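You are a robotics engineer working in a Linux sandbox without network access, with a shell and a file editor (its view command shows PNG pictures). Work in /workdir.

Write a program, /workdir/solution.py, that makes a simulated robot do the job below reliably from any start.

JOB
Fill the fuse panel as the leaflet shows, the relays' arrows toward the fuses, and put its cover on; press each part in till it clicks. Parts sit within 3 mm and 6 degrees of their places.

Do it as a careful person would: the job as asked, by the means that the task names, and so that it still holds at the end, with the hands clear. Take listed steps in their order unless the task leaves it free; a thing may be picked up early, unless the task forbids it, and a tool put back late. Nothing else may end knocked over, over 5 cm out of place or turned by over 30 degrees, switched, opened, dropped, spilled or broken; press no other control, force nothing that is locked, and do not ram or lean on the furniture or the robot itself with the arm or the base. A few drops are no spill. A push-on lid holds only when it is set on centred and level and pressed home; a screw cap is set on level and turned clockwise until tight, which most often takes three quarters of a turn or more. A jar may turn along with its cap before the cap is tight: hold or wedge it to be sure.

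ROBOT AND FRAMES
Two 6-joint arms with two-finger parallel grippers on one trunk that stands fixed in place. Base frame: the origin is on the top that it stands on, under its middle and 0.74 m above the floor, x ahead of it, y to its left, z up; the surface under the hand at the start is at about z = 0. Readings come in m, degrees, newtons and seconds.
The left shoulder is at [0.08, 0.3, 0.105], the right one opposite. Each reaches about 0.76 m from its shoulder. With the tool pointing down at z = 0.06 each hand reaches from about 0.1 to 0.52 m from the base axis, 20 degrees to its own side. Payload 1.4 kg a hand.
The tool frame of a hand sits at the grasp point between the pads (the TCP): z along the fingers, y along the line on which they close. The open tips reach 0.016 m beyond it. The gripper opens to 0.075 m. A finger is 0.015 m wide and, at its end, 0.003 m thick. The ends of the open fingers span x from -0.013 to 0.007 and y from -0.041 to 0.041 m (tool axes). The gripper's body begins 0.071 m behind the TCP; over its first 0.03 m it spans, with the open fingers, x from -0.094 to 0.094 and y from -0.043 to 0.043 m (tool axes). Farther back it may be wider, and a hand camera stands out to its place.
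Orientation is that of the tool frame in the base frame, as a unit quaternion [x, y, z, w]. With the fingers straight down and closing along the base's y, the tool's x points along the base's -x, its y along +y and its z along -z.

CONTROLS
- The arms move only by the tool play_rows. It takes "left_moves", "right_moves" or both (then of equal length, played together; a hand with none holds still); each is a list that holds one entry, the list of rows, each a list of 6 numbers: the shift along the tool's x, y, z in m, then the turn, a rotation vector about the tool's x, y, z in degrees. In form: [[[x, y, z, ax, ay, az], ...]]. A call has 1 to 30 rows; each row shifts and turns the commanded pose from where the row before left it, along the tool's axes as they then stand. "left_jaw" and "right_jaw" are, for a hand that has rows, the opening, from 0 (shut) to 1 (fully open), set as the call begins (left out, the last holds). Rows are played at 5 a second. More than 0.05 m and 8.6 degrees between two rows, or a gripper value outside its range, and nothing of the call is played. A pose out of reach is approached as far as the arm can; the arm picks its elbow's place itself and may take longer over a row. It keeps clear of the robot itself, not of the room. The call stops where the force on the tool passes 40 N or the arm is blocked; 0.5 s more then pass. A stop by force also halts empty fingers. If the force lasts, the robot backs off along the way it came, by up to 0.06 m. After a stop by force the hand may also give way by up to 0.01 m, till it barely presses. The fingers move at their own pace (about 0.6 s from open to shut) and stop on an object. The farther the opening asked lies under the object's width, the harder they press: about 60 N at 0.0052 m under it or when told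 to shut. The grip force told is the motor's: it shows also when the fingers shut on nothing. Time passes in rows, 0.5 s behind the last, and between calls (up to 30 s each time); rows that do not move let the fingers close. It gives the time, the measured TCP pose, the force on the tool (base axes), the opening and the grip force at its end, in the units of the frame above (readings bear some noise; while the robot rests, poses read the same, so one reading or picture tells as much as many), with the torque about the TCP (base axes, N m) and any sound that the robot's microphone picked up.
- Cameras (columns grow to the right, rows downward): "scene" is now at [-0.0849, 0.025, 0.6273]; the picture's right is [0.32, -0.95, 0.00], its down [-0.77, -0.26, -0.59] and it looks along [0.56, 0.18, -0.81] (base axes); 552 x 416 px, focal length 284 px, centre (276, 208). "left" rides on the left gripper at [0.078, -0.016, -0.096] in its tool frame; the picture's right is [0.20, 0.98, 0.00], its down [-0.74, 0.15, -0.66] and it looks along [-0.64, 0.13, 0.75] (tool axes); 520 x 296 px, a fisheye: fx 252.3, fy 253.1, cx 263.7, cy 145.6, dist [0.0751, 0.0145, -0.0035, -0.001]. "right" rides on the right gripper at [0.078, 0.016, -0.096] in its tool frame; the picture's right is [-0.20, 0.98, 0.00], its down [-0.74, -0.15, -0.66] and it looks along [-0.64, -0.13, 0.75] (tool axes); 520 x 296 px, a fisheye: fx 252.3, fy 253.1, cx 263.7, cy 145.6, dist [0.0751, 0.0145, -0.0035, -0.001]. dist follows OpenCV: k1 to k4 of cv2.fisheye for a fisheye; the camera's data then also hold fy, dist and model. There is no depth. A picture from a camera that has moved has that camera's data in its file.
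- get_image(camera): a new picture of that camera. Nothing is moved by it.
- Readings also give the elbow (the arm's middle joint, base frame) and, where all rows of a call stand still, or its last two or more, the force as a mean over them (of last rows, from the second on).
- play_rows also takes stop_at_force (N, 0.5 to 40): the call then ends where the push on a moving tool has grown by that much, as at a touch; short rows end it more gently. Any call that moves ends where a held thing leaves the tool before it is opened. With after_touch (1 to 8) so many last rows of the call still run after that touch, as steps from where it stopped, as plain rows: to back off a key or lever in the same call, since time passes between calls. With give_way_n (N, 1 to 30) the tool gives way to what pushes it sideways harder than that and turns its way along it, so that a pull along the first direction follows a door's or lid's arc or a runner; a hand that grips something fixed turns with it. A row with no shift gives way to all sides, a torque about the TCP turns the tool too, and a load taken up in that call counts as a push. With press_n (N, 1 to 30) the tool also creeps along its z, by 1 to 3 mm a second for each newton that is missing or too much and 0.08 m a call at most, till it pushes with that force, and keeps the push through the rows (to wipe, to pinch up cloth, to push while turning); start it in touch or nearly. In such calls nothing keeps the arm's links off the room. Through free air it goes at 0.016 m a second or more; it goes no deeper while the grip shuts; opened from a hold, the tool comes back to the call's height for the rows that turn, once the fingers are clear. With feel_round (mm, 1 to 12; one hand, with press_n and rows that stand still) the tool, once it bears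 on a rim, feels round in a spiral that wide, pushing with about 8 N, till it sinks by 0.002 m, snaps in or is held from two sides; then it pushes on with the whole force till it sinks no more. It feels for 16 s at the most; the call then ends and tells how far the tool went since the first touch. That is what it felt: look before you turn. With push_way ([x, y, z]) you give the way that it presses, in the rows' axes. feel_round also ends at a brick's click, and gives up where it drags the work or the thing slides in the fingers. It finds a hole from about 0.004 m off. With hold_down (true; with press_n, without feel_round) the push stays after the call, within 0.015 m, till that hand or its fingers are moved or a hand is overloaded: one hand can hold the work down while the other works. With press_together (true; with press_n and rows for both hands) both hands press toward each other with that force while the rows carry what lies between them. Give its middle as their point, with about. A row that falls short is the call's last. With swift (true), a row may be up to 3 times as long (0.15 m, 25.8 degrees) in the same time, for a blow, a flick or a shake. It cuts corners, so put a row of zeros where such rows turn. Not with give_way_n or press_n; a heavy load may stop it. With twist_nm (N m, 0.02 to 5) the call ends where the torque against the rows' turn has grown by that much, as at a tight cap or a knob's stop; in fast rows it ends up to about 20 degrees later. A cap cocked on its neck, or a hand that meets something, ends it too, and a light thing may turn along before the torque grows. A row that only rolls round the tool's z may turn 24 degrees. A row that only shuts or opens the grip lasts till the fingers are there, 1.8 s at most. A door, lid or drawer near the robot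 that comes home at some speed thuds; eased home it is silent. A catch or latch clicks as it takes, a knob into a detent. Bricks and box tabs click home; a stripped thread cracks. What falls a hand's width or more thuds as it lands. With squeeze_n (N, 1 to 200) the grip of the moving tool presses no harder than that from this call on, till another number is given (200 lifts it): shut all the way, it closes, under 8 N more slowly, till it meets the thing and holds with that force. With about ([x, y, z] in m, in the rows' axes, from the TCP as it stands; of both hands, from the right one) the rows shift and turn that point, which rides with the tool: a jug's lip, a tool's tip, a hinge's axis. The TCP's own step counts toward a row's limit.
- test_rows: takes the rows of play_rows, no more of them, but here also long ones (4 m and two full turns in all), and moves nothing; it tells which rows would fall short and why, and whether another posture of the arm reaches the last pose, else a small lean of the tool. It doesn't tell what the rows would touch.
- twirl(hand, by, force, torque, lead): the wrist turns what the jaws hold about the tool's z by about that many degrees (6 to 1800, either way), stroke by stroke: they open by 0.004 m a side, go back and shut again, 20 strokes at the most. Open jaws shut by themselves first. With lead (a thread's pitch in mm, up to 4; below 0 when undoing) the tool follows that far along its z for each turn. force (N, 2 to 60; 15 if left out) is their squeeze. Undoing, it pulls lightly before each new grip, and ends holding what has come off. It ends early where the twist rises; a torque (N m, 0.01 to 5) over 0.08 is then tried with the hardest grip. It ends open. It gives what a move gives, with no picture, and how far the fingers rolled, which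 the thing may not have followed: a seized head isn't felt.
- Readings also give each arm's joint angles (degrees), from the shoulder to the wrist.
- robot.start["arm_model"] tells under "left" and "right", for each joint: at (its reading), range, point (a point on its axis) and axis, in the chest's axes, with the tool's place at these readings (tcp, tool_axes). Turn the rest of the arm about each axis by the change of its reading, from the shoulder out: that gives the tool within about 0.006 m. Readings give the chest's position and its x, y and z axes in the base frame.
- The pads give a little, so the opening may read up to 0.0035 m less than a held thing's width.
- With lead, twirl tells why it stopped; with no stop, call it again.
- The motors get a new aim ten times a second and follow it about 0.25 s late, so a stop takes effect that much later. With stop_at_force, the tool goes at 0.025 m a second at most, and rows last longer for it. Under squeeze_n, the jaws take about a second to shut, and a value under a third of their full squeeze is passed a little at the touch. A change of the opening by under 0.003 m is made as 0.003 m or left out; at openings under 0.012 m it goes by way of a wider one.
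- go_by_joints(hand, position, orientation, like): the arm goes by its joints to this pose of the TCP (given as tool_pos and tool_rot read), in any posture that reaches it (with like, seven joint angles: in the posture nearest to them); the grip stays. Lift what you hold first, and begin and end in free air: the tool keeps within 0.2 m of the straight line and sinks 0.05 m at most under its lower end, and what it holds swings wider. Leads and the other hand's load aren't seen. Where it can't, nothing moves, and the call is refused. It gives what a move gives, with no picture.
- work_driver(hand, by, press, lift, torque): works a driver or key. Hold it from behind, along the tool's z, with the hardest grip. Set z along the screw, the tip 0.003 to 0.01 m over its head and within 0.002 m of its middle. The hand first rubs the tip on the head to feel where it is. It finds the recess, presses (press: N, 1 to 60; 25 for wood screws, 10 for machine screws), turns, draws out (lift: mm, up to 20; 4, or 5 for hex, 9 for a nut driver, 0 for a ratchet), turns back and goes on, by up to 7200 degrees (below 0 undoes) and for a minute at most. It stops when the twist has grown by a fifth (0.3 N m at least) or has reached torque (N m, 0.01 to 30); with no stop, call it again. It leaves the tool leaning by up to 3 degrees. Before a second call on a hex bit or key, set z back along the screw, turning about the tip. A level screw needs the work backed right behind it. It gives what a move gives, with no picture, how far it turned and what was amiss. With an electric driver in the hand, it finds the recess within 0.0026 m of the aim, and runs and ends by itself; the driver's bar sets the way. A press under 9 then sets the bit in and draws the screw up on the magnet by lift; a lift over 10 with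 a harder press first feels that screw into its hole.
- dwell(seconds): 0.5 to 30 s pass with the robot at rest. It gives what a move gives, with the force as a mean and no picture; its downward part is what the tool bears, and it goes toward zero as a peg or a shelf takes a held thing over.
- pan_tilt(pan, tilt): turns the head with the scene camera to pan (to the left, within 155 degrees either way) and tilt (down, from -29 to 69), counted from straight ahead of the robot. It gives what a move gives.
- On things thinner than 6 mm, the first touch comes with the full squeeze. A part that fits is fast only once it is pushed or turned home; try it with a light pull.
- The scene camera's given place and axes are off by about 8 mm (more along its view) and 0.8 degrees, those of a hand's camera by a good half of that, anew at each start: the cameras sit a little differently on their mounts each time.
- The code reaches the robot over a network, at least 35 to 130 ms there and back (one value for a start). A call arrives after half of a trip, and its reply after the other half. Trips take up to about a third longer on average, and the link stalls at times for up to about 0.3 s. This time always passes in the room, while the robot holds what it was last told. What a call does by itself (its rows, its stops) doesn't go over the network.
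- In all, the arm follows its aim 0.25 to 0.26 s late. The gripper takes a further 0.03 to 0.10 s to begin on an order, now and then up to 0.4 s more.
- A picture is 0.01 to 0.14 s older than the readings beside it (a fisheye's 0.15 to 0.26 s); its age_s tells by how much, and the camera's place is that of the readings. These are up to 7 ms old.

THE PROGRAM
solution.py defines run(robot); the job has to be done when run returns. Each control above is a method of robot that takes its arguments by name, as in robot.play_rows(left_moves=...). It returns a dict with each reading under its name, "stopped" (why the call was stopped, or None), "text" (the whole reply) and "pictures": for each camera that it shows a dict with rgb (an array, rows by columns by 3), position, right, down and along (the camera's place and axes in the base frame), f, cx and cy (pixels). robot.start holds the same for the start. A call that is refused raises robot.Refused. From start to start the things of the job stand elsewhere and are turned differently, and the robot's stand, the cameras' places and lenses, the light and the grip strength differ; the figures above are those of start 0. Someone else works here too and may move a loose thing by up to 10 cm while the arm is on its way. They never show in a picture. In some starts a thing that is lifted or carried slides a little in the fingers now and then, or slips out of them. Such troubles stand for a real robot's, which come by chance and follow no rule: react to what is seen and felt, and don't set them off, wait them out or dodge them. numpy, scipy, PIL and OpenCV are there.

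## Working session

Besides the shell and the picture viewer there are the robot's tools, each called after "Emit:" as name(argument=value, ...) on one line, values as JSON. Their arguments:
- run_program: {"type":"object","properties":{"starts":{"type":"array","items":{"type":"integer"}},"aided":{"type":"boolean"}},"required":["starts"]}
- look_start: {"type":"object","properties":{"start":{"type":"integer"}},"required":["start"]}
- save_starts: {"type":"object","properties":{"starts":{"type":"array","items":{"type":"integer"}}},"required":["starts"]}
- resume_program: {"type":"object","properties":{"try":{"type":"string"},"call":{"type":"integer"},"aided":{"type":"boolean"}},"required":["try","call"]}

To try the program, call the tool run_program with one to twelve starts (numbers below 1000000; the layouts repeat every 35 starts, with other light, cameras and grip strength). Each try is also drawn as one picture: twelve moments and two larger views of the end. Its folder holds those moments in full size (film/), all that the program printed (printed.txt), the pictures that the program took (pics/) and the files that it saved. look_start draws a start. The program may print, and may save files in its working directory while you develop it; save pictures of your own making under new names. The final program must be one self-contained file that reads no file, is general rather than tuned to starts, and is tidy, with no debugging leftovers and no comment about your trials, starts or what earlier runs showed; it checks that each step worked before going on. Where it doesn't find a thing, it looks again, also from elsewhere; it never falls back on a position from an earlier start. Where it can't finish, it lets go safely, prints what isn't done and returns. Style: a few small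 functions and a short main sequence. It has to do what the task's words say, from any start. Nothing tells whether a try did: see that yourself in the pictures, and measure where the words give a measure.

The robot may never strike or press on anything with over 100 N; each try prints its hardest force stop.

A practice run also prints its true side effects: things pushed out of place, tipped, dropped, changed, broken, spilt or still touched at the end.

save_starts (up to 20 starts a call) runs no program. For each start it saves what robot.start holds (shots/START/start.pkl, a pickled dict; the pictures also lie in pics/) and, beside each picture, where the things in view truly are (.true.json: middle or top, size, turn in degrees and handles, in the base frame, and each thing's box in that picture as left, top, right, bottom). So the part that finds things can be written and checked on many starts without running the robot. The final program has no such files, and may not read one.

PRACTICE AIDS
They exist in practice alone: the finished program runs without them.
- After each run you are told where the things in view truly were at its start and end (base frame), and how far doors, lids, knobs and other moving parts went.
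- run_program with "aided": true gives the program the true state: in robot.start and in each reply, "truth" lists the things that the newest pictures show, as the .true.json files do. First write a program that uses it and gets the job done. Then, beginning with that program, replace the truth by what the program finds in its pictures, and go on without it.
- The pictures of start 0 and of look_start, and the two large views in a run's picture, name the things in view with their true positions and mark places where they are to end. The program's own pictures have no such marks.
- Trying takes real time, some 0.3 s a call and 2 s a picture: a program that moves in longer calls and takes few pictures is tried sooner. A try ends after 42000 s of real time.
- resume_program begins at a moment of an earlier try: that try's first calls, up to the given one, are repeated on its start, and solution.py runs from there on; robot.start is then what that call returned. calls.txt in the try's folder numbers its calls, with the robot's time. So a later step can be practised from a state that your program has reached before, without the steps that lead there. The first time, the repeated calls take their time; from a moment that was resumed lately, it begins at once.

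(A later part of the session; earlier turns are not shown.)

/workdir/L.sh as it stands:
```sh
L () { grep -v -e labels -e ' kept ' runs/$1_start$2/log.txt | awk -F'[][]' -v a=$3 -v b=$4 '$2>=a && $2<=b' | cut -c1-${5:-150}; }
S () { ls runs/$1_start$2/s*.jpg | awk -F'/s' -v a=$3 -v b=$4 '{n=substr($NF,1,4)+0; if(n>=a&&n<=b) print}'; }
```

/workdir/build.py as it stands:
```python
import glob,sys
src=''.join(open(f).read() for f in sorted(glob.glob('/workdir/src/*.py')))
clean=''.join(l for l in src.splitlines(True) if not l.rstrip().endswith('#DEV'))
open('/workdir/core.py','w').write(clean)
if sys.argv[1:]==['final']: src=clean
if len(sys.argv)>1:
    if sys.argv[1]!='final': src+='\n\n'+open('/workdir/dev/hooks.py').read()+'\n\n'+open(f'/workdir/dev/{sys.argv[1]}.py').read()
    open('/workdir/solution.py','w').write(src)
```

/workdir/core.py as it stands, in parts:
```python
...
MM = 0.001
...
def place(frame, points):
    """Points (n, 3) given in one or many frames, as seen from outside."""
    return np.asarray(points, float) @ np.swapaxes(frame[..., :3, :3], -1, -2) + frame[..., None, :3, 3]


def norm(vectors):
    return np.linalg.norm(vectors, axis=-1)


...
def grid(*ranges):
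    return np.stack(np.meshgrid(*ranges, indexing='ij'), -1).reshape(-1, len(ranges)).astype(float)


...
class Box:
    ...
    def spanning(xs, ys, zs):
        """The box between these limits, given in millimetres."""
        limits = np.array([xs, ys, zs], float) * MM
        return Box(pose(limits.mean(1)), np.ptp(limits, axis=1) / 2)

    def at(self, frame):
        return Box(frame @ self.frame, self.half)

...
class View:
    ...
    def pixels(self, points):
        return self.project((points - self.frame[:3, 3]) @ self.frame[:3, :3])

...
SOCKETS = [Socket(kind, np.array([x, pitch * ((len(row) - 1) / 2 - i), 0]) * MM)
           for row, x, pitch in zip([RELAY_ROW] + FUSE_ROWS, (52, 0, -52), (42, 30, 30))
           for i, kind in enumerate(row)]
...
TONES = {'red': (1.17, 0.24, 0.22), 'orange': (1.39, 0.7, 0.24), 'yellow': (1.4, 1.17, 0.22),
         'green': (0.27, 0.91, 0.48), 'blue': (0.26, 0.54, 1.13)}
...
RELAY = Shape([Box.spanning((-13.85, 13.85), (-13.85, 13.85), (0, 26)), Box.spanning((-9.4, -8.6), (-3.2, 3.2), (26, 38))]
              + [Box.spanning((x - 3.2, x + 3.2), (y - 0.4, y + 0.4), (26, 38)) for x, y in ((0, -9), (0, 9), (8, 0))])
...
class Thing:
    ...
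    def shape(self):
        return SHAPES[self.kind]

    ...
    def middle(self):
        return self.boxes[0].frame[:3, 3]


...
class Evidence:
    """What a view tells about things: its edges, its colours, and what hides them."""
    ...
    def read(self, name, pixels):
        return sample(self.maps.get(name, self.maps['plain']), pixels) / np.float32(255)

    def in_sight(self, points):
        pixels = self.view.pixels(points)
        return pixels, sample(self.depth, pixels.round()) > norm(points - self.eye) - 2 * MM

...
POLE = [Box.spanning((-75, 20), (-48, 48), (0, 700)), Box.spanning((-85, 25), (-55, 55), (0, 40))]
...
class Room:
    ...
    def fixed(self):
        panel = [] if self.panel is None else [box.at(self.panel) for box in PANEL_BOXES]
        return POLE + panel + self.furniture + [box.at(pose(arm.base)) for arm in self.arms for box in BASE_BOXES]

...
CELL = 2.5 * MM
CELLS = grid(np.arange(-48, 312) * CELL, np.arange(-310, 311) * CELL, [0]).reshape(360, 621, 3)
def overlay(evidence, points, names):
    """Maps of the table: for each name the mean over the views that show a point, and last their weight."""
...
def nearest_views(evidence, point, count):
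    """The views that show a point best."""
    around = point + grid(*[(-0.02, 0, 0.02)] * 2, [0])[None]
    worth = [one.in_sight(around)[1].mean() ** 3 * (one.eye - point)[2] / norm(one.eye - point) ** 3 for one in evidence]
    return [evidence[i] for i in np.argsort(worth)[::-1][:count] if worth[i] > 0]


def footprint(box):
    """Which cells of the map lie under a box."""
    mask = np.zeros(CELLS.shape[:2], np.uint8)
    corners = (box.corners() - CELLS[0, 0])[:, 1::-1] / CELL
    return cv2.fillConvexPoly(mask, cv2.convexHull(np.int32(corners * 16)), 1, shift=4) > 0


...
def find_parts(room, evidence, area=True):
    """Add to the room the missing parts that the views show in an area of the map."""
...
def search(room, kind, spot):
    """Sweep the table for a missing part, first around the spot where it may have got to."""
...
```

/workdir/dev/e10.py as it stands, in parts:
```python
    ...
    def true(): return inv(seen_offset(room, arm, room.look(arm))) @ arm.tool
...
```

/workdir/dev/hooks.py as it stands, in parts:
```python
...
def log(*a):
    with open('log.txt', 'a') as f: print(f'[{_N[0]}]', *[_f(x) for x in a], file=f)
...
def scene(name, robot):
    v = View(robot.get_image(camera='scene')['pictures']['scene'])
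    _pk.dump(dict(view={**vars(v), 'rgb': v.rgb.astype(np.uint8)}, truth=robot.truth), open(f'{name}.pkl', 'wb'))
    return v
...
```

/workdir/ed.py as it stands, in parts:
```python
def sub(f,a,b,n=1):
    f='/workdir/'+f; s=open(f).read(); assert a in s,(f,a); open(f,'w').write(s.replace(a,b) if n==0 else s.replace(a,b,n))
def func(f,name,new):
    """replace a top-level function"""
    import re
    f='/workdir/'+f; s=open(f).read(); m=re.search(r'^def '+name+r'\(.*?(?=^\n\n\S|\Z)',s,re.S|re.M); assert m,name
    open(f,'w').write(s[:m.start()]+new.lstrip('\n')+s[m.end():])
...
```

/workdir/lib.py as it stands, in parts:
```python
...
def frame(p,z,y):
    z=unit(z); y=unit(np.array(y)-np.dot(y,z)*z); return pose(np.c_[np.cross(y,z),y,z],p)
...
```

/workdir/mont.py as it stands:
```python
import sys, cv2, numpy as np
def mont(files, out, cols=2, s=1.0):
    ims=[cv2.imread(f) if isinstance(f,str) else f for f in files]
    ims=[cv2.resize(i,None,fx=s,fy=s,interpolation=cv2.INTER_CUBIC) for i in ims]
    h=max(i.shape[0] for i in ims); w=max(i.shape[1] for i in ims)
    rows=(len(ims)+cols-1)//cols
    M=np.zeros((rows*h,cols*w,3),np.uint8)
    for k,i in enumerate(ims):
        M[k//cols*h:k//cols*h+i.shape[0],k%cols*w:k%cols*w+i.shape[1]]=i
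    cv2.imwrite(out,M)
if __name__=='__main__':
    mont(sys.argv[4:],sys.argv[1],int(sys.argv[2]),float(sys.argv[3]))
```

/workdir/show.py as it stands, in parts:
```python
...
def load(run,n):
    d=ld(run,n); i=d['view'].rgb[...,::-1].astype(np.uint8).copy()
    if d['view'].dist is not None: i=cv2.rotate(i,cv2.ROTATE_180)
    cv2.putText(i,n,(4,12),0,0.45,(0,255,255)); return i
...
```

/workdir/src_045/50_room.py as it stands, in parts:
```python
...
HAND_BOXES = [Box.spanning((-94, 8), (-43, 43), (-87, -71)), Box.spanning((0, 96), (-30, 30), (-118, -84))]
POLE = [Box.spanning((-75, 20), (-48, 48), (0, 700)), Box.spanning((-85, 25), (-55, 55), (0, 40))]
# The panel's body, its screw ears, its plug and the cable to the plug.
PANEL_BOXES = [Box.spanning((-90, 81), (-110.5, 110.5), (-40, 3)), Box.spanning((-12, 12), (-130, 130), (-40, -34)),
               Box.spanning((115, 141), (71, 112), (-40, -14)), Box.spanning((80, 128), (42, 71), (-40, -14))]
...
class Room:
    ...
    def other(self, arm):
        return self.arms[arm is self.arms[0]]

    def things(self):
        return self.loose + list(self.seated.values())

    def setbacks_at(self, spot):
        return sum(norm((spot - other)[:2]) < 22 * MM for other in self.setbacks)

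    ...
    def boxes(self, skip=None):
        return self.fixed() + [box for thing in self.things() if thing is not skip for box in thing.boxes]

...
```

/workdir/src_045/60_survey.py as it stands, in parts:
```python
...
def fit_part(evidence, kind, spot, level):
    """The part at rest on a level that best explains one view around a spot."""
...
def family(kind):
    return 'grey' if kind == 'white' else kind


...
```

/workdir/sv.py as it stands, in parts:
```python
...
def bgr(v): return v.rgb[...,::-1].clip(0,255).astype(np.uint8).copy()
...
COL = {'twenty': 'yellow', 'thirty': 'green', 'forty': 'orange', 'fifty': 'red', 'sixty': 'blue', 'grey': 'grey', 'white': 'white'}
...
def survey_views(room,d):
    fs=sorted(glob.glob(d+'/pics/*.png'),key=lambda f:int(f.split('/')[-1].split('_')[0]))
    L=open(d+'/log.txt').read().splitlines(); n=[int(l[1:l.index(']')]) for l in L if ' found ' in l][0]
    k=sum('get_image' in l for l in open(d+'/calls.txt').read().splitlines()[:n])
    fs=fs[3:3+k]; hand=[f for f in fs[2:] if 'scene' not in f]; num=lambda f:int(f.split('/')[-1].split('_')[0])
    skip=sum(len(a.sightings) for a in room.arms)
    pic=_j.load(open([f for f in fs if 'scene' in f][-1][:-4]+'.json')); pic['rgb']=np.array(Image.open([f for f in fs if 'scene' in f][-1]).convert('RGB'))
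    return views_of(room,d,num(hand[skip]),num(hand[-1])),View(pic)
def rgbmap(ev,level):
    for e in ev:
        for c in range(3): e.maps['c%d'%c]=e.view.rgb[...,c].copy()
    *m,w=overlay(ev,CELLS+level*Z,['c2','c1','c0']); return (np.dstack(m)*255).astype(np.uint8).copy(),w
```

View /workdir/v/a.png

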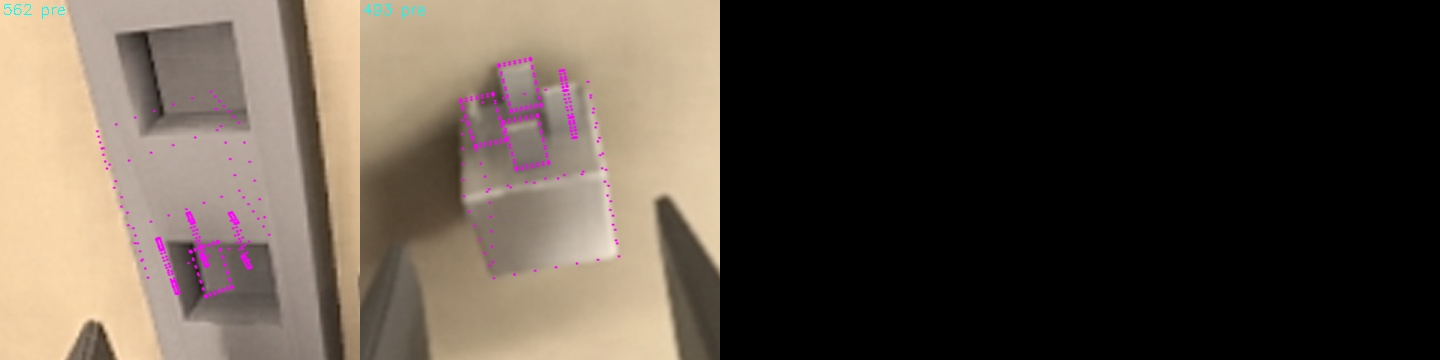

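```bash
cd /workdir && . ./L.sh; L 048 56 100 760 200 | grep -v -e gauge -e rub -e snap -e eased -e home -e check -e print -e offered -e ' load ' -e pressed -e down -e insert | cut -c1-120; python3 - <<'E'
import pickle,glob,numpy as np,json,re
print(sorted({t['name'] if isinstance(t,dict) else t for f in glob.glob('shots/*/pics/*scene.true.json') for t in (lambda j: j if isinstance(j,list) else j.get('things',j))(json.load(open(f)))}))
for d in sorted(glob.glob('runs/04[578]*/log.txt')):
    L=open(d).read().splitlines()
    print(d[5:-8],'insp',' '.join(l.split()[-2] for l in L if re.search('inspected (grey|white)',l)),'| pre',' '.join(l.split()[-3] for l in L if re.search(' pre (grey|white)',l)))
E
```

```text
[205] found cover red red orange orange yellow yellow yellow green green green blue blue grey white white grey grey
[212] inspected white [457.9 -162.6 13.8] [-1.0 0.0 0.0] 0.92 338.5
[219] pre white right 1 tilt 14 open 43.7 q 0.78 cost 0.3
[227] no offer [1.0 0.0 -0.3]
[232] laid [181.9 168.6 16.6]
[241] inspected white [167.1 166.3 13.8] [-1.0 0.0 0.0] 0.82 385.1
[249] pre white left 1 tilt 0 open 43.7 q 1.14 cost 0.03
[310] === seated 1 cpu 112
[327] inspected None 556.2
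[327] TROUBLE a part is not where it was 556.2
[344] inspected None 596.7
[344] TROUBLE a part is not where it was 596.7
[359] inspected grey [25.0 19.8 20.3] [0.1 -0.7 0.7] 0.63 635.9
[363] refused
[373] TROUBLE no hand can get at the grey part 664.2
[389] inspected grey [471.4 -276.5 11.6] [-1.0 0.0 0.0] 0.8 690.8
[396] pre grey right 1 tilt 0 open 43.7 q 0.97 cost 0.17
[465] === seated 2 cpu 214
[482] inspected None 844.9
[482] TROUBLE a part is not where it was 844.9
[486] inspected white [344.3 -685.7 13.8] [0.0 1.0 0.0] 0.84 849.9
[493] TROUBLE the white part is not where it was 858.2
[499] inspected grey [201.1 -648.9 13.8] [-1.0 0.0 0.0] 0.88 865.3
[506] pre grey right 1 tilt 0 open 43.7 q 1.11 cost 0.03
[514] no offer [1.0 -0.0 0.0]
[519] laid [181.1 3.7 14.5]
[530] inspected grey [167.5 2.0 13.8] [0.0 1.0 0.0] 0.81 919.8
[537] pre grey left 0 tilt 0 open 43.7 q 0.92 cost 0.03
[605] === seated 3 cpu 258
[622] inspected None 1079.9
[622] TROUBLE a part is not where it was 1079.9
[640] inspected None 1117.8
[640] TROUBLE a part is not where it was 1117.8
[652] inspected grey [23.6 -10.9 16.1] [-0.8 0.5 0.4] 0.65 1150.4
[652] TROUBLE no hand can get at the grey part 1150.4
[665] inspected white [342.9 -684.7 14.7] [-0.0 -1.0 -0.0] 0.86 1184.3
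[672] pre white right 0 tilt 17 open 43.7 q 0.55 cost 0.48
[676] no offer [0.0 1.0 -0.3]
[681] laid [149.2 150.9 17.4]
[690] inspected white [134.1 145.3 13.8] [-1.0 0.0 0.0] 0.85 1238.7
[697] pre white left 1 tilt 0 open 43.7 q 1.15 cost 0.03
['clear cover', 'fifty amp fuse', 'forty amp fuse', 'grey relay', 'sixty amp fuse', 'thirty amp fuse', 'twenty amp fuse', 'white relay']
045_start72 insp 0.86 0.89 0.84 0.85 0.87 0.89 1.0 0.86 0.87 0.88 0.84 0.85 | pre 0.91 0.97 1.06 0.99 0.87 0.98 0.85 0.69 1.01 0.87 1.18
045_start90 insp 0.9 0.89 0.91 0.97 0.84 0.88 0.91 | pre 0.9 0.91 0.89 0.93 1.02 0.84 1.1
047_start101 insp 0.81 1.01 0.99 0.9 0.88 0.8 0.87 0.88 0.92 | pre 0.99 0.93 0.99 0.7 1.0 0.75 1.21 0.69 1.13
047_start39 insp 0.93 0.86 1.03 0.87 0.94 0.85 | pre 1.04 0.86 0.86 1.07 0.76 0.73
047_start40 insp 1.0 0.69 0.99 0.87 0.9 0.81 0.95 0.99 0.89 | pre 1.0 0.81 0.77 1.01 0.86 0.86 0.98 1.03
047_start43 insp 0.98 0.9 0.88 0.88 0.9 1.09 0.95 0.92 0.95 0.88 0.82 | pre 1.0 0.93 0.75 1.02 1.07 0.88 1.12 0.93 1.04 0.89 1.1
047_start45 insp 0.89 0.85 0.88 0.85 0.97 0.87 | pre 0.88 0.84 0.71 0.88 1.04 0.85
047_start46 insp 0.9 0.86 0.85 0.99 0.88 0.93 0.91 0.95 1.01 | pre 0.91 0.9 1.05 0.88 1.06 0.81 0.98 0.88 1.06
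047_start71 insp 0.86 0.94 0.94 0.9 0.91 0.88 1.07 0.98 0.86 0.85 | pre 1.07 0.91 0.96 0.95 0.96 0.93 0.59 1.09 0.87 0.75
047_start97 insp 0.91 0.9 0.91 0.99 0.95 0.82 0.9 0.84 0.86 0.93 | pre 0.71 1.06 1.14 0.88 1.09 0.88 0.88 0.72
048_start48 insp 0.94 0.89 0.99 0.89 0.89 0.63 0.83 0.89 0.85 | pre 0.89 1.14 0.73 0.74 1.06 0.75 0.89 1.03 1.01
048_start49 insp 0.91 0.83 0.9 0.88 0.9 0.87 0.88 | pre 0.91 0.86 0.73 0.99 1.13 0.74 0.93
048_start50 insp 0.87 0.82 0.65 0.77 0.95 0.86 | pre 0.72 0.86 0.81 0.57 1.16 1.04
048_start51 insp 0.85 0.98 0.87 0.88 0.93 0.97 0.93 0.92 0.87 | pre 1.18 0.94 0.78 0.92 1.05 0.87 1.08 0.89 1.04
048_start53 insp 0.93 0.81 0.87 0.9 0.85 0.82 0.85 0.92 | pre 0.94 0.92 0.7 0.93 0.9 1.07 0.94 0.89
048_start54 insp 0.91 0.81 0.91 0.94 0.88 0.91 0.84 | pre 0.88 0.84 1.16 1.13 0.92 0.85 1.02
048_start56 insp 0.92 0.82 0.63 0.8 0.84 0.88 0.81 0.65 0.86 0.85 0.85 0.83 | pre 0.78 1.14 0.97 1.11 0.92 0.55 1.15 0.82 0.94
048_start57 insp 0.93 0.83 0.9 0.95 0.85 0.94 | pre 0.93 1.06 0.74 0.72 0.53 0.83
048_start58 insp 0.86 0.8 0.95 0.95 0.82 0.97 1.0 0.94 0.95 0.91 | pre 0.81 0.95 0.98 0.91 0.82 1.01 0.95 0.69 1.25 0.8
```

```bash
cd /workdir && cat > t70.py <<'E'
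from sv import *
for r in ('048_start56','048_start50','048_start51','048_start48'):
    room=load(f'runs/{r}/k.state'); print(r,[(t.kind,(t.middle*1000).round().tolist()) for t in room.loose if t.shape is RELAY])
d='runs/048_start56'; room=load(d+'/k.state'); views,scene=survey_views(room,d)
ev=[Evidence(v,room.fixed()) for v in views]
im,w=rgbmap(ev,0.02)
pale=overlay(ev,CELLS+0.022*Z,['pale'])[0]
p=np.dstack([pale*255]*3).astype(np.uint8); p[~room.table]//=2
cv2.imwrite('v/a.png',cv2.resize(np.concatenate([im[::-1,::-1][60:],p[::-1,::-1][60:]]),None,fx=1.7,fy=1.7))
import core
_f=core.fit_part
def f(e,kind,spot,level):
    t=_f(e,kind,spot,level)
    if kind=='grey': print(spot*1000,round(t.likeness,2),round(t.score,1))
    return t
core.fit_part=f
room.loose=[t for t in room.loose if t.shape is not RELAY]; find_parts(room,ev); print([(t.kind,(t.middle*1000).round().tolist(),round(t.score,1)) for t in room.loose if t.shape is RELAY])
E
rm -f v/a.png; python3 t70.py; . ./L.sh; L 048 56 760 900 | grep -e searched -e inspected -e TROUB
```

```text
048_start56 [('grey', [205.0, -646.0, 14.0]), ('white', [380.0, -631.0, 14.0]), ('white', [459.0, -161.0, 14.0]), ('grey', [476.0, -274.0, 14.0]), ('grey', [33.0, 7.0, 13.0])]
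048_start50 [('white', [342.0, -134.0, 14.0]), ('grey', [170.0, -72.0, 14.0]), ('white', [104.0, -70.0, 14.0]), ('grey', [195.0, -10.0, 14.0]), ('grey', [195.0, -10.0, 14.0])]
048_start51 [('grey', [105.0, -661.0, 14.0]), ('white', [179.0, -196.0, 14.0]), ('white', [168.0, -422.0, 14.0]), ('grey', [351.0, -365.0, 14.0]), ('grey', [385.0, -447.0, 14.0])]
048_start48 [('grey', [442.0, -121.0, 14.0]), ('grey', [112.0, -451.0, 14.0]), ('grey', [233.0, -221.0, 14.0]), ('white', [326.0, -386.0, 14.0]), ('white', [145.0, -226.0, 14.0])]
[ 205.2 -651.9   22. ] 0.94 18.4
[ 205.2 -651.9   22. ] 1.04 17.1
[ 453.1 -156.6   22. ] 0.74 10.1
[ 453.1 -156.6   22. ] 0.55 2.2
[ 453.1 -156.6   22. ] 0.5 0.9
[ 379.6 -628.3   22. ] 0.9 16.0
[ 379.6 -628.3   22. ] 0.81 11.8
[ 379.6 -628.3   22. ] 0.56 2.2
[ 472.8 -271.1   22. ] 0.4 -2.3
[ 472.8 -271.1   22. ] 0.8 10.2
[-52.4 -81.3  22. ] 0.6 3.3
[-52.4 -81.3  22. ] 0.0 -0.0
[-55.  295.5  22. ] 0.36 0.1
[-55.  295.5  22. ] 0.55 1.6
[-56.   80.7  22. ] 0.4 -1.7
[-56.   80.7  22. ] 0.1 -4.6
[-56.   80.7  22. ] 0.78 5.1
[37.7 -5.4 22. ] 0.73 4.7
[37.7 -5.4 22. ] 0.68 6.0
[37.7 -5.4 22. ] 0.17 -1.7
[ -61.9 -351.7   22. ] 0.23 -1.4
[ -61.9 -351.7   22. ] 0.65 4.3
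[ -61.9 -351.7   22. ] 0.57 1.9
[ -42.3 -245.    22. ] 0.45 -0.1
[ -42.3 -245.    22. ] 0.0 -0.6
[-53.9 247.4  22. ] 0.43 -2.0
[-53.9 247.4  22. ] 0.0 -0.0
[-53.9 247.4  22. ] 0.34 -0.7
[-53.8 233.1  22. ] 0.37 -3.4
[-53.8 233.1  22. ] 0.48 -0.5
[-53.8 233.1  22. ] 0.29 -0.7
[ 242.2 -526.8   40. ] 0.7 10.6
[ 242.2 -526.8   40. ] 0.44 -0.7
[ 242.2 -526.8   40. ] 0.4 0.5
[('grey', [204.0, -646.0, 14.0], np.float64(17.8)), ('white', [381.0, -630.0, 14.0], np.float64(14.7)), ('white', [459.0, -160.0, 14.0], np.float64(9.7)), ('grey', [476.0, -273.0, 14.0], np.float64(9.3)), ('grey', [246.0, -532.0, 32.0], np.float64(7.8))]
[786] searched grey 5 [46.3 -0.9 13.0] 0.68 1.37
[850] searched grey 19 [32.9 4.9 13.0] 0.72 0.99
```

View /workdir/v/a.png

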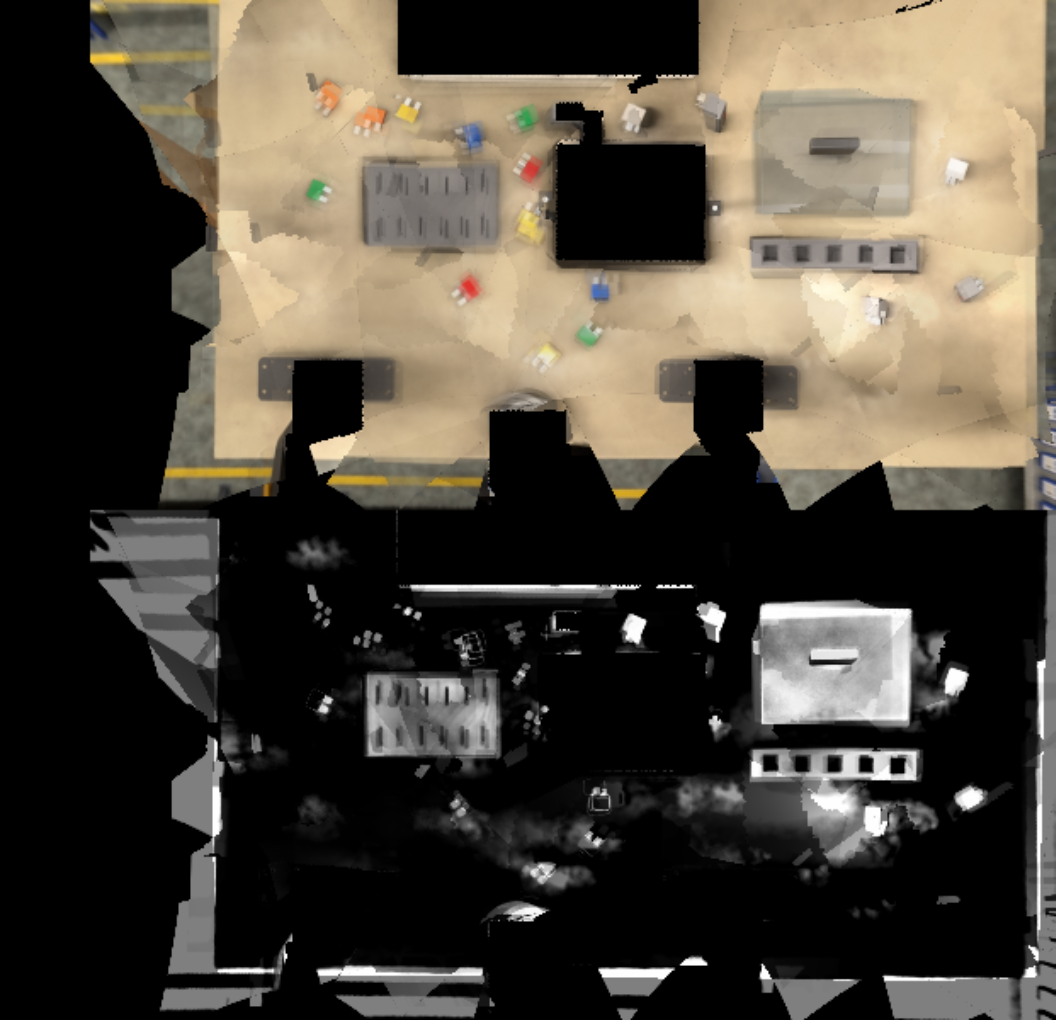

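```bash
cd /workdir && cat > t71.py <<'E'
from sv import *
d='runs/048_start56'; room=load(d+'/k.state'); views,scene=survey_views(room,d)
ev=[Evidence(v,room.fixed()) for v in views]
levels = np.zeros(CELLS.shape[:2])
for box in room.fixed():
    levels = np.maximum(levels, footprint(box) * (box.frame[2, 3] + box.half[2]))
offsets = norm(grid(*[np.arange(-12, 13) * CELL] * 2)).reshape(25, 25)
disc, ring = (np.float32(mask / mask.sum()) for mask in (offsets < 9 * MM, (offsets > 24 * MM) & (offsets < 30 * MM)))
chart,w=overlay(ev, CELLS + (levels + 22 * MM)[..., None] * Z, ['pale'])
s=cv2.filter2D(np.float32(chart), -1, disc - ring)*room.table
for _ in range(22):
    c=np.unravel_index(s.argmax(),s.shape); print(CELLS[c][:2]*1000,round(float(s[c]),2),'w',round(float(w[c]),2),end=' | '); s*=norm(CELLS-CELLS[c])>0.025
E
python3 t71.py
```

```text
[ 205.  -652.5] 0.97 w 1.27 | [ 452.5 -157.5] 0.96 w 0.47 | [ 380.  -627.5] 0.92 w 0.57 | [ 472.5 -270. ] 0.91 w 1.04 | [-52.5 -80. ] 0.89 w 0.01 | [-55.  297.5] 0.87 w 0.01 | [-55.  80.] 0.85 w 0.12 | [ -47.5 -247.5] 0.84 w 0.0 | [37.5 -7.5] 0.82 w 1.43 | [ -60. -350.] 0.81 w 0.01 | [-55.  247.5] 0.76 w 0.06 | [ 240. -525.] 0.74 w 0.58 | [ 480.  -352.5] 0.7 w 0.54 | [ 315. -275.] 0.7 w 4.27 | [ -52.5 -222.5] 0.68 w 0.0 | [ 252.5 -567.5] 0.67 w 0.77 | [ -55. -195.] 0.66 w 0.13 | [-52.5 272.5] 0.65 w 0.07 | [ 475.  -552.5] 0.64 w 0.43 | [457.5 -50. ] 0.63 w 0.83 | [ -62.5 -532.5] 0.63 w 0.08 | [-55. 220.] 0.61 w 0.08 | 
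```

```bash
cd /workdir && cat > t72.py <<'E'
from sv import *
out=[]
for d in ('runs/048_start56','runs/047_start97'):
    room=load(d+'/k.state'); views,scene=survey_views(room,d)
    ev=[Evidence(v,room.fixed()) for v in views]
    for e in nearest_views(ev,np.array([0.06,0,0.0]),3):
        v=e.view; im=bgr(v); c=v.pixels(np.array([0.01,0,0.01])); s=3; x0,y0=c-75
        im=cv2.warpAffine(im,np.array([[s,0,-x0*s],[0,s,-y0*s]],float),(450,450),flags=cv2.INTER_CUBIC)
        for b,col in ((POLE[1],(255,0,255)),(Box.spanning((25,45),(-40,40),(0,12)),(0,255,0))):
            for p in (v.pixels(place(b.frame,[p for p in grid(*[np.linspace(-1,1,11)]*3) if (abs(p)==1).sum()>1]*b.half))-[x0,y0])*s: cv2.circle(im,tuple(p.astype(int)),1,col,-1)
        out.append(im)
cv2.imwrite('v/a.png',np.concatenate([np.concatenate(out[:3],1),np.concatenate(out[3:],1)]))
E
rm -f v/a.png; python3 t72.py
```

```text
(no output)
```

View /workdir/v/a.png

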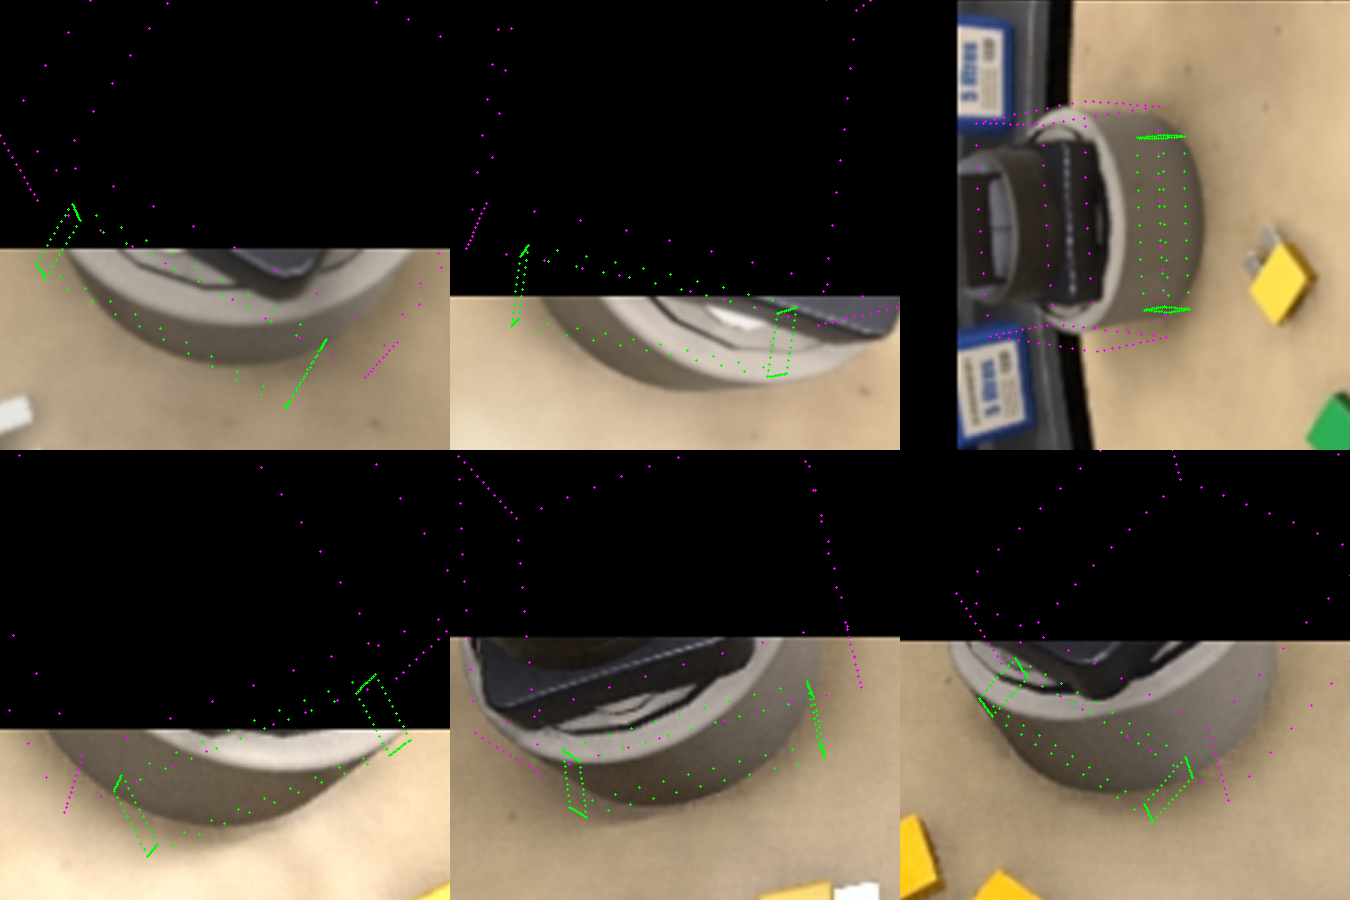

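```bash
cd /workdir && cp -r src src_048 && python3 - <<'E'
from ed import *
sub('src/50_room.py',"POLE = [Box.spanning((-75, 20), (-48, 48), (0, 700)), Box.spanning((-85, 25), (-55, 55), (0, 40))]",
"POLE = [Box.spanning((-75, 20), (-48, 48), (0, 700)), Box.spanning((-85, 25), (-55, 55), (0, 40)),\n        Box.spanning((25, 52), (-36, 36), (0, 40))]")
func('src/60_survey.py','find_parts','''
def twins(one, other):
    return family(one.kind) == family(other.kind) and norm((one.middle - other.middle)[:2]) < 14 * MM


def blob_scores(room, chart):
    """How much each cell of a map looks like the middle of a part that stands alone on the table."""
    offsets = norm(grid(*[np.arange(-12, 13) * CELL] * 2)).reshape(25, 25)
    disc, ring = (np.float32(mask / mask.sum()) for mask in (offsets < 9 * MM, (offsets > 24 * MM) & (offsets < 30 * MM)))
    return cv2.filter2D(np.float32(chart), -1, disc) - cv2.filter2D(np.float32(np.maximum(chart, ~room.table)), -1, ring)


def fit_blobs(room, evidence, kind, count, levels, free):
    """Parts of a kind fitted to the likeliest spots of the map, until so many of them are certain; the best first."""
    points = CELLS + (levels + (22 if kind == 'grey' else 8) * MM)[..., None] * Z
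    chart, weight = overlay(evidence, points, [kind])
    scores, fits = free * (weight > 1e-3) * blob_scores(room, chart), []
    while scores.max() > 0.2 and sum(map(certain, fits)) < count and len(fits) < count + 12:
        cell, tries = np.unravel_index(scores.argmax(), scores.shape), []
        blob = (norm(CELLS - CELLS[cell]) < 17 * MM) * chart
        spot = (blob[..., None] * CELLS).sum((0, 1)) / blob.sum() + points[cell] * Z
        for view in nearest_views(evidence, spot, 3):
            if not any(thing.likeness > 0.95 for thing in tries):
                tries.append(fit_part(view, kind, spot, levels[cell]))
        if tries:
            best = max(tries, key=lambda thing: thing.score)
            best.score *= (0.3 + 0.7 * scores[cell]) / (1 + room.setbacks_at(spot))
            scores *= ~footprint(Box(best.boxes[0].frame, best.shape.half + 6 * MM))
            fits += [best] * (not any(twins(best, other) for other in fits + room.things()))
        scores *= norm(CELLS - CELLS[cell]) > 14 * MM
    return sorted(fits, key=lambda thing: -thing.score)


def find_parts(room, evidence, area=True):
    """Add to the room the missing parts that the views show in an area of the map."""
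    levels = np.max([footprint(box) * (box.frame[2, 3] + box.half[2]) for box in room.fixed()], 0)
    free = room.table & area & (cv2.dilate(levels, np.ones((9, 9))) < 0.05)
    for kind in [*TONES, 'grey']:
        count = sum(family(socket.kind) == kind for socket in SOCKETS) - sum(family(thing.kind) == kind for thing in room.things())
        if count > 0:
            known = [thing.boxes[0] for thing in room.things()] + [PANEL_BOXES[2].at(room.panel), *POLE] * (kind == 'grey')
            taken = np.any([footprint(Box(box.frame, box.half + 5 * MM)) for box in known], 0)
            room.loose += [thing for thing in fit_blobs(room, evidence, kind, count, levels, free & ~taken) if thing.likeness > 0.62][:count]
''')
E
python3 build.py; cat > t73.py <<'E'
from sv import *
import json,sys
def truth(s):
    T={}
    for f in glob.glob(f'shots/{s%35}/pics/*.true.json'):
        j=json.load(open(f)); j=j if isinstance(j,list) else j.get('things',j)
        for t in j:
            if 'middle' in t and 'cover' not in t['name']: T[tuple(t['middle'])]=family(COL[t['name'].split()[0]])
    return T
for d in sorted(glob.glob(sys.argv[1])):
    room=load(d+'/k.state'); views,scene=survey_views(room,d); T=truth(int(d.split('start')[1]))
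    def rate(loose):
        L=[t for t in loose if t.kind!='cover']
        near=lambda t,p,k: family(t.kind)==k and norm((t.middle-p)[:2])<0.025
        return [(k,int(p[0]*1000),int(p[1]*1000)) for p,k in T.items() if not any(near(t,p,k) for t in L)],[(t.kind,*(t.middle[:2]*1000).astype(int).tolist(),round(float(t.score))) for t in L if not any(near(t,p,k) for p,k in T.items())]
    old=rate(room.loose); ev=[Evidence(v,room.fixed()) for v in views]; room.loose=[t for t in room.loose if t.kind=='cover']; t0=time.time(); find_parts(room,ev)
    print(d[5:],len(T),int(time.time()-t0),'old miss',old[0],'NEW',rate(room.loose),flush=True)
E
(python3 t73.py 'runs/047*' > a.txt &  python3 t73.py 'runs/048*' > b.txt; wait); cat a.txt b.txt
```

```text
047_start101 0 21 old miss [] NEW ([], [('red', 426, 74, 24), ('red', 443, 159, 22), ('orange', 339, -9, 21), ('orange', 466, 240, 6), ('yellow', 409, -18, 32), ('yellow', 220, 279, 27), ('yellow', 196, -174, 25), ('green', 139, 200, 27), ('green', 216, -18, 23), ('green', 104, 16, 12), ('blue', 174, 56, 22), ('blue', 268, -9, 18), ('grey', 104, -147, 20), ('grey', 72, -469, 19), ('white', 470, -158, 17), ('white', 331, -288, 17), ('white', 446, -221, 11)])
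047_start39 0 21 old miss [] NEW ([], [('red', 200, 374, 29), ('red', 484, 115, 17), ('orange', 446, 383, 23), ('orange', 448, 490, 15), ('yellow', 111, 155, 27), ('yellow', 434, 213, 17), ('yellow', 214, 105, 15), ('green', 522, 439, 27), ('green', 301, 568, 24), ('green', 376, 535, 10), ('blue', 430, 266, 22), ('blue', 363, 272, 11), ('grey', 111, -125, 21), ('white', 372, -38, 20), ('grey', 204, -59, 18), ('grey', 298, -364, 17), ('white', 328, -204, 16)])
047_start40 0 23 old miss [] NEW ([], [('red', 291, 328, 25), ('red', 426, 477, 19), ('orange', 504, 629, 26), ('orange', 115, 393, 16), ('yellow', 373, 623, 27), ('yellow', 505, 228, 23), ('yellow', 203, 210, 17), ('green', 371, 325, 29), ('green', 435, 349, 24), ('green', 463, 411, 22), ('blue', 150, 269, 28), ('blue', 424, 196, 23), ('white', 204, 122, 20), ('grey', 470, 135, 19), ('white', 355, 68, 19), ('grey', 100, -137, 18), ('grey', 111, 55, 16)])
047_start43 0 18 old miss [] NEW ([], [('red', 471, 19, 19), ('red', 449, 155, 18), ('orange', 348, -35, 25), ('orange', 154, 55, 17), ('yellow', 247, 264, 28), ('yellow', 254, 227, 27), ('yellow', 209, -295, 23), ('green', 444, 58, 24), ('green', 224, 3, 20), ('green', 412, -63, 4), ('blue', 456, -299, 26), ('blue', 180, 167, 25), ('grey', 168, -616, 27), ('grey', 175, -550, 22), ('grey', 295, -331, 18), ('white', 434, -356, 18), ('white', 225, -152, 10)])
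047_start45 0 20 old miss [] NEW ([], [('red', 343, 638, 27), ('red', 148, 557, 21), ('orange', 510, 434, 29), ('orange', 283, 688, 26), ('yellow', 439, 217, 20), ('yellow', 457, 580, 16), ('yellow', 443, 255, 10), ('green', 401, 351, 31), ('green', 257, 339, 26), ('green', 431, 474, 23), ('blue', 182, 191, 29), ('blue', 187, 261, 27), ('white', 131, 86, 21), ('grey', 367, -214, 20), ('white', 206, -168, 19), ('grey', 182, -318, 18), ('grey', 91, -79, 13)])
047_start46 0 18 old miss [] NEW ([], [('red', 350, 350, 33), ('red', 399, -9, 31), ('orange', 181, 73, 30), ('orange', 141, 12, 18), ('yellow', 89, 87, 25), ('yellow', 464, 118, 24), ('yellow', 445, 216, 18), ('green', 282, 354, 31), ('green', 371, 264, 22), ('green', 463, -174, 13), ('blue', 189, -17, 25), ('blue', 425, 52, 22), ('white', 371, -623, 31), ('white', 71, -502, 22), ('grey', 486, -232, 16), ('grey', 207, -311, 13), ('grey', 175, -490, 12)])
047_start71 0 16 old miss [] NEW ([], [('red', 107, -88, 25), ('red', 471, -178, 23), ('orange', 126, 147, 25), ('orange', 362, -40, 13), ('yellow', 302, 255, 26), ('yellow', 165, -21, 22), ('yellow', 477, -252, 18), ('green', 254, -50, 25), ('green', 200, -89, 24), ('green', 451, -18, 21), ('blue', 451, 126, 26), ('blue', 455, 49, 23), ('white', 108, -564, 23), ('white', 345, -668, 19), ('grey', 214, -145, 17), ('grey', 209, -302, 16), ('grey', 262, -733, 16)])
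047_start97 0 19 old miss [] NEW ([], [('red', 330, 280, 24), ('red', 195, 426, 13), ('orange', 142, 196, 27), ('orange', 374, 432, 20), ('yellow', 103, -14, 24), ('yellow', 74, 128, 23), ('yellow', 98, 31, 19), ('green', 334, 240, 27), ('green', 22, 139, 27), ('green', 343, 172, 27), ('blue', 331, -54, 21), ('blue', 263, 181, 16), ('grey', 27, -144, 20), ('grey', 219, -346, 18), ('grey', -42, -261, 17), ('white', 279, -490, 16), ('white', 106, -134, 14)])
048_start48 0 19 old miss [] NEW ([], [('red', 313, 343, 15), ('red', 413, 64, 15), ('orange', 444, 83, 30), ('orange', 441, 169, 21), ('yellow', 51, 124, 27), ('yellow', 177, 141, 18), ('yellow', 192, 298, 15), ('green', 145, -65, 28), ('green', 394, 343, 25), ('green', 210, 31, 20), ('blue', 359, 76, 26), ('blue', 500, -169, 23), ('grey', 443, -119, 21), ('grey', 110, -451, 17), ('white', 326, -386, 17), ('white', 145, -223, 14), ('grey', 233, -219, 13)])
048_start49 0 19 old miss [] NEW ([], [('red', 269, 361, 29), ('red', 456, 347, 21), ('orange', 162, 210, 27), ('orange', 163, 297, 18), ('yellow', 477, 575, 25), ('yellow', 417, 449, 23), ('yellow', 491, 226, 19), ('green', 344, 344, 29), ('green', 202, 494, 26), ('green', 457, 174, 25), ('blue', 382, 365, 26), ('blue', 489, 523, 24), ('white', 444, 77, 22), ('white', 183, 134, 21), ('grey', 174, -242, 21), ('grey', 567, 128, 17), ('grey', 133, -128, 16)])
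048_start50 0 54 old miss [] NEW ([], [('red', 201, 354, 23), ('red', 138, 251, 22), ('orange', 226, 156, 25), ('orange', 484, 308, 20), ('yellow', 240, 269, 24), ('yellow', 208, 218, 19), ('yellow', 354, 581, 19), ('green', 511, 175, 27), ('green', 464, 106, 25), ('green', 201, 75, 15), ('blue', 149, 94, 21), ('blue', 510, 510, 18), ('white', 341, -132, 23), ('grey', 169, -72, 16), ('grey', 193, -10, 16), ('white', 103, -69, 16), ('grey', 495, -14, 7)])
048_start51 0 19 old miss [] NEW ([], [('red', 498, 64, 23), ('red', 327, -51, 18), ('orange', 412, 160, 26), ('orange', 430, 72, 16), ('yellow', 102, -153, 29), ('yellow', 478, 241, 20), ('yellow', 350, 307, 17), ('green', 509, -21, 26), ('green', 194, 185, 18), ('green', 84, 31, 12), ('blue', 501, -87, 27), ('blue', 222, -129, 11), ('grey', 104, -662, 21), ('white', 176, -196, 17), ('white', 168, -421, 17), ('grey', 351, -365, 16), ('grey', 386, -447, 15)])
048_start53 0 19 old miss [] NEW ([], [('red', 222, 511, 31), ('red', 484, 366, 29), ('orange', 205, 651, 24), ('orange', 420, 371, 22), ('yellow', 495, 536, 21), ('yellow', 430, 505, 20), ('yellow', 500, 240, 17), ('green', 165, 283, 28), ('green', 308, 339, 21), ('green', 356, 367, 19), ('blue', 448, 677, 27), ('blue', 201, 185, 16), ('grey', 458, 124, 15), ('white', 174, -20, 13), ('grey', 123, 153, 13), ('grey', 216, 83, 13), ('white', 434, 50, 12)])
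048_start54 0 16 old miss [] NEW ([], [('red', 294, 336, 29), ('red', 184, -5, 24), ('orange', 375, 30, 25), ('orange', 344, -20, 21), ('yellow', 254, -19, 30), ('yellow', 430, 66, 29), ('yellow', 222, 327, 27), ('green', 176, 191, 34), ('green', 439, 225, 27), ('green', 393, 164, 18), ('blue', 427, -141, 26), ('blue', 165, -113, 21), ('grey', 378, -225, 18), ('grey', 133, -474, 17), ('white', 15, -495, 16), ('white', 156, -233, 12), ('grey', 326, -398, 10)])
048_start56 0 47 old miss [] NEW ([], [('red', 203, 84, 26), ('red', 385, -8, 25), ('orange', 460, 230, 25), ('orange', 489, 293, 17), ('yellow', 463, 179, 27), ('yellow', 303, -1, 19), ('yellow', 106, -25, 9), ('green', 350, 311, 31), ('green', 465, -3, 22), ('green', 138, -86, 21), ('blue', 432, 81, 20), ('blue', 207, -107, 17), ('grey', 203, -645, 18), ('white', 380, -630, 15), ('white', 458, -159, 10), ('grey', 476, -272, 10), ('grey', 246, -558, 9)])
048_start57 0 18 old miss [] NEW ([], [('red', 503, 284, 25), ('red', 139, 154, 16), ('orange', 420, 401, 17), ('orange', 253, 550, 12), ('yellow', 184, 438, 32), ('yellow', 130, 341, 28), ('yellow', 198, 182, 22), ('green', 392, 228, 21), ('green', 476, 356, 19), ('green', 448, 279, 19), ('blue', 463, 522, 30), ('blue', 478, 426, 27), ('grey', 444, 82, 17), ('grey', 217, -3, 16), ('grey', 358, -411, 15), ('white', 84, -121, 15), ('white', 459, 7, 10)])
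048_start58 0 43 old miss [] NEW ([], [('red', 120, -8, 30), ('red', 359, -27, 19), ('orange', 510, 157, 24), ('orange', 508, -29, 14), ('yellow', 435, 54, 26), ('yellow', 226, -133, 23), ('yellow', 100, -139, 22), ('green', 242, 255, 30), ('green', 130, 80, 29), ('green', 391, 215, 17), ('blue', 429, -42, 28), ('blue', 318, 286, 25), ('white', 159, -326, 26), ('grey', 161, -181, 17), ('grey', 76, -457, 15), ('white', 110, -587, 13), ('grey', 245, -500, 8)])
```

```bash
cd /workdir && cat > t74.py <<'E'
from sv import *
import sys
for d in sorted(glob.glob(sys.argv[1])):
    room=load(d+'/k.state'); views,scene=survey_views(room,d)
    ev=[Evidence(v,room.fixed()) for v in views]
    def tone(pts):
        o=[]
        for e in nearest_views(ev,pts.mean(0),3):
            px,seen=e.in_sight(pts[None])
            if seen.sum()>3: o.append(2*np.median(e.read('light',px)[seen]))
        return np.array(o)
    b=room.furniture[3]; tray=place(b.frame,grid((-0.018,0.018),np.linspace(-0.11,0.11,20),[0])); tray[:,2]=0.019
    b=room.furniture[2]; tr2=place(b.frame,grid((-0.045,0,0.045),np.linspace(-0.08,0.08,20),[0])); tr2[:,2]=0.019
    g=np.concatenate([tone(t.middle+grid((-.005,0,.005),(-.005,0,.005),[0.014])) for t in room.loose if t.kind=='grey'])
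    print(d[5:],'relay tray',(tone(tray)*100).astype(int),'fuse tray',(tone(tr2)*100).astype(int),'grey',(np.sort(g)*100).astype(int),'table',views[3].table.astype(int),flush=True)
E
(python3 t74.py 'runs/047*' > a.txt &  python3 t74.py 'runs/048*' > b.txt; wait); cat a.txt b.txt
```

```text
047_start101 relay tray [87 76 71] fuse tray [72 83 78] grey [ 65  74  76  82  96 103] table [223 194 147]
047_start39 relay tray [70 71 48] fuse tray [56 71 72] grey [48 61 69 76 79 81 85 87 95] table [185 163 130]
047_start40 relay tray [80 90 74] fuse tray [62 73 70] grey [ 47  73  81  83  86  88  92 100 103] table [235 218 177]
047_start43 relay tray [67 55 61] fuse tray [57 67 64] grey [42 58 71 75 80 87 88 90 97] table [194 168 133]
047_start45 relay tray [69 71 59] fuse tray [77 59 70] grey [ 58  63  80  80  80  90  91  93 105] table [216 201 166]
047_start46 relay tray [70 73 63] fuse tray [77 69 69] grey [ 72  77  80  85  85  90  99 104 105] table [210 190 159]
047_start71 relay tray [63 61 66] fuse tray [67 66 72] grey [73 73 76 77 79 87 88 92 94] table [220 185 145]
047_start97 relay tray [70 72 58] fuse tray [57 66 61] grey [ 47  69  84  86  93  96 100 109 113] table [219 192 153]
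048_start48 relay tray [80 78 90] fuse tray [73 69 63] grey [ 51  95  98  98  98 100 104 112 120] table [231 191 145]
048_start49 relay tray [72 74 64] fuse tray [81 65 75] grey [54 59 64 77 79 83 88 90 93] table [218 187 150]
048_start50 relay tray [55 58 66] fuse tray [71 70 73] grey [ 75  85  85  88  88  91 107 107 108] table [185 168 135]
048_start51 relay tray [74 69 76] fuse tray [69 64 79] grey [ 38  44  76  95  96 110 119 125] table [160 152 132]
048_start53 relay tray [70 71 37] fuse tray [66 65 80] grey [ 17  38  60  80  81  81  89 100] table [186 174 142]
048_start54 relay tray [75 67 56] fuse tray [72 69 62] grey [ 64  77  79  80  84  85  88 104 109] table [183 173 147]
048_start56 relay tray [78 84 64] fuse tray [61 68 67] grey [ 63  76  86  90 105] table [229 204 163]
048_start57 relay tray [67 52 52] fuse tray [71 61 75] grey [ 72  74  76  79  84  84  88  94 108] table [160 148 124]
048_start58 relay tray [84 69 62] fuse tray [75 66 76] grey [60 61 62 71 83 92] table [228 199 163]
```

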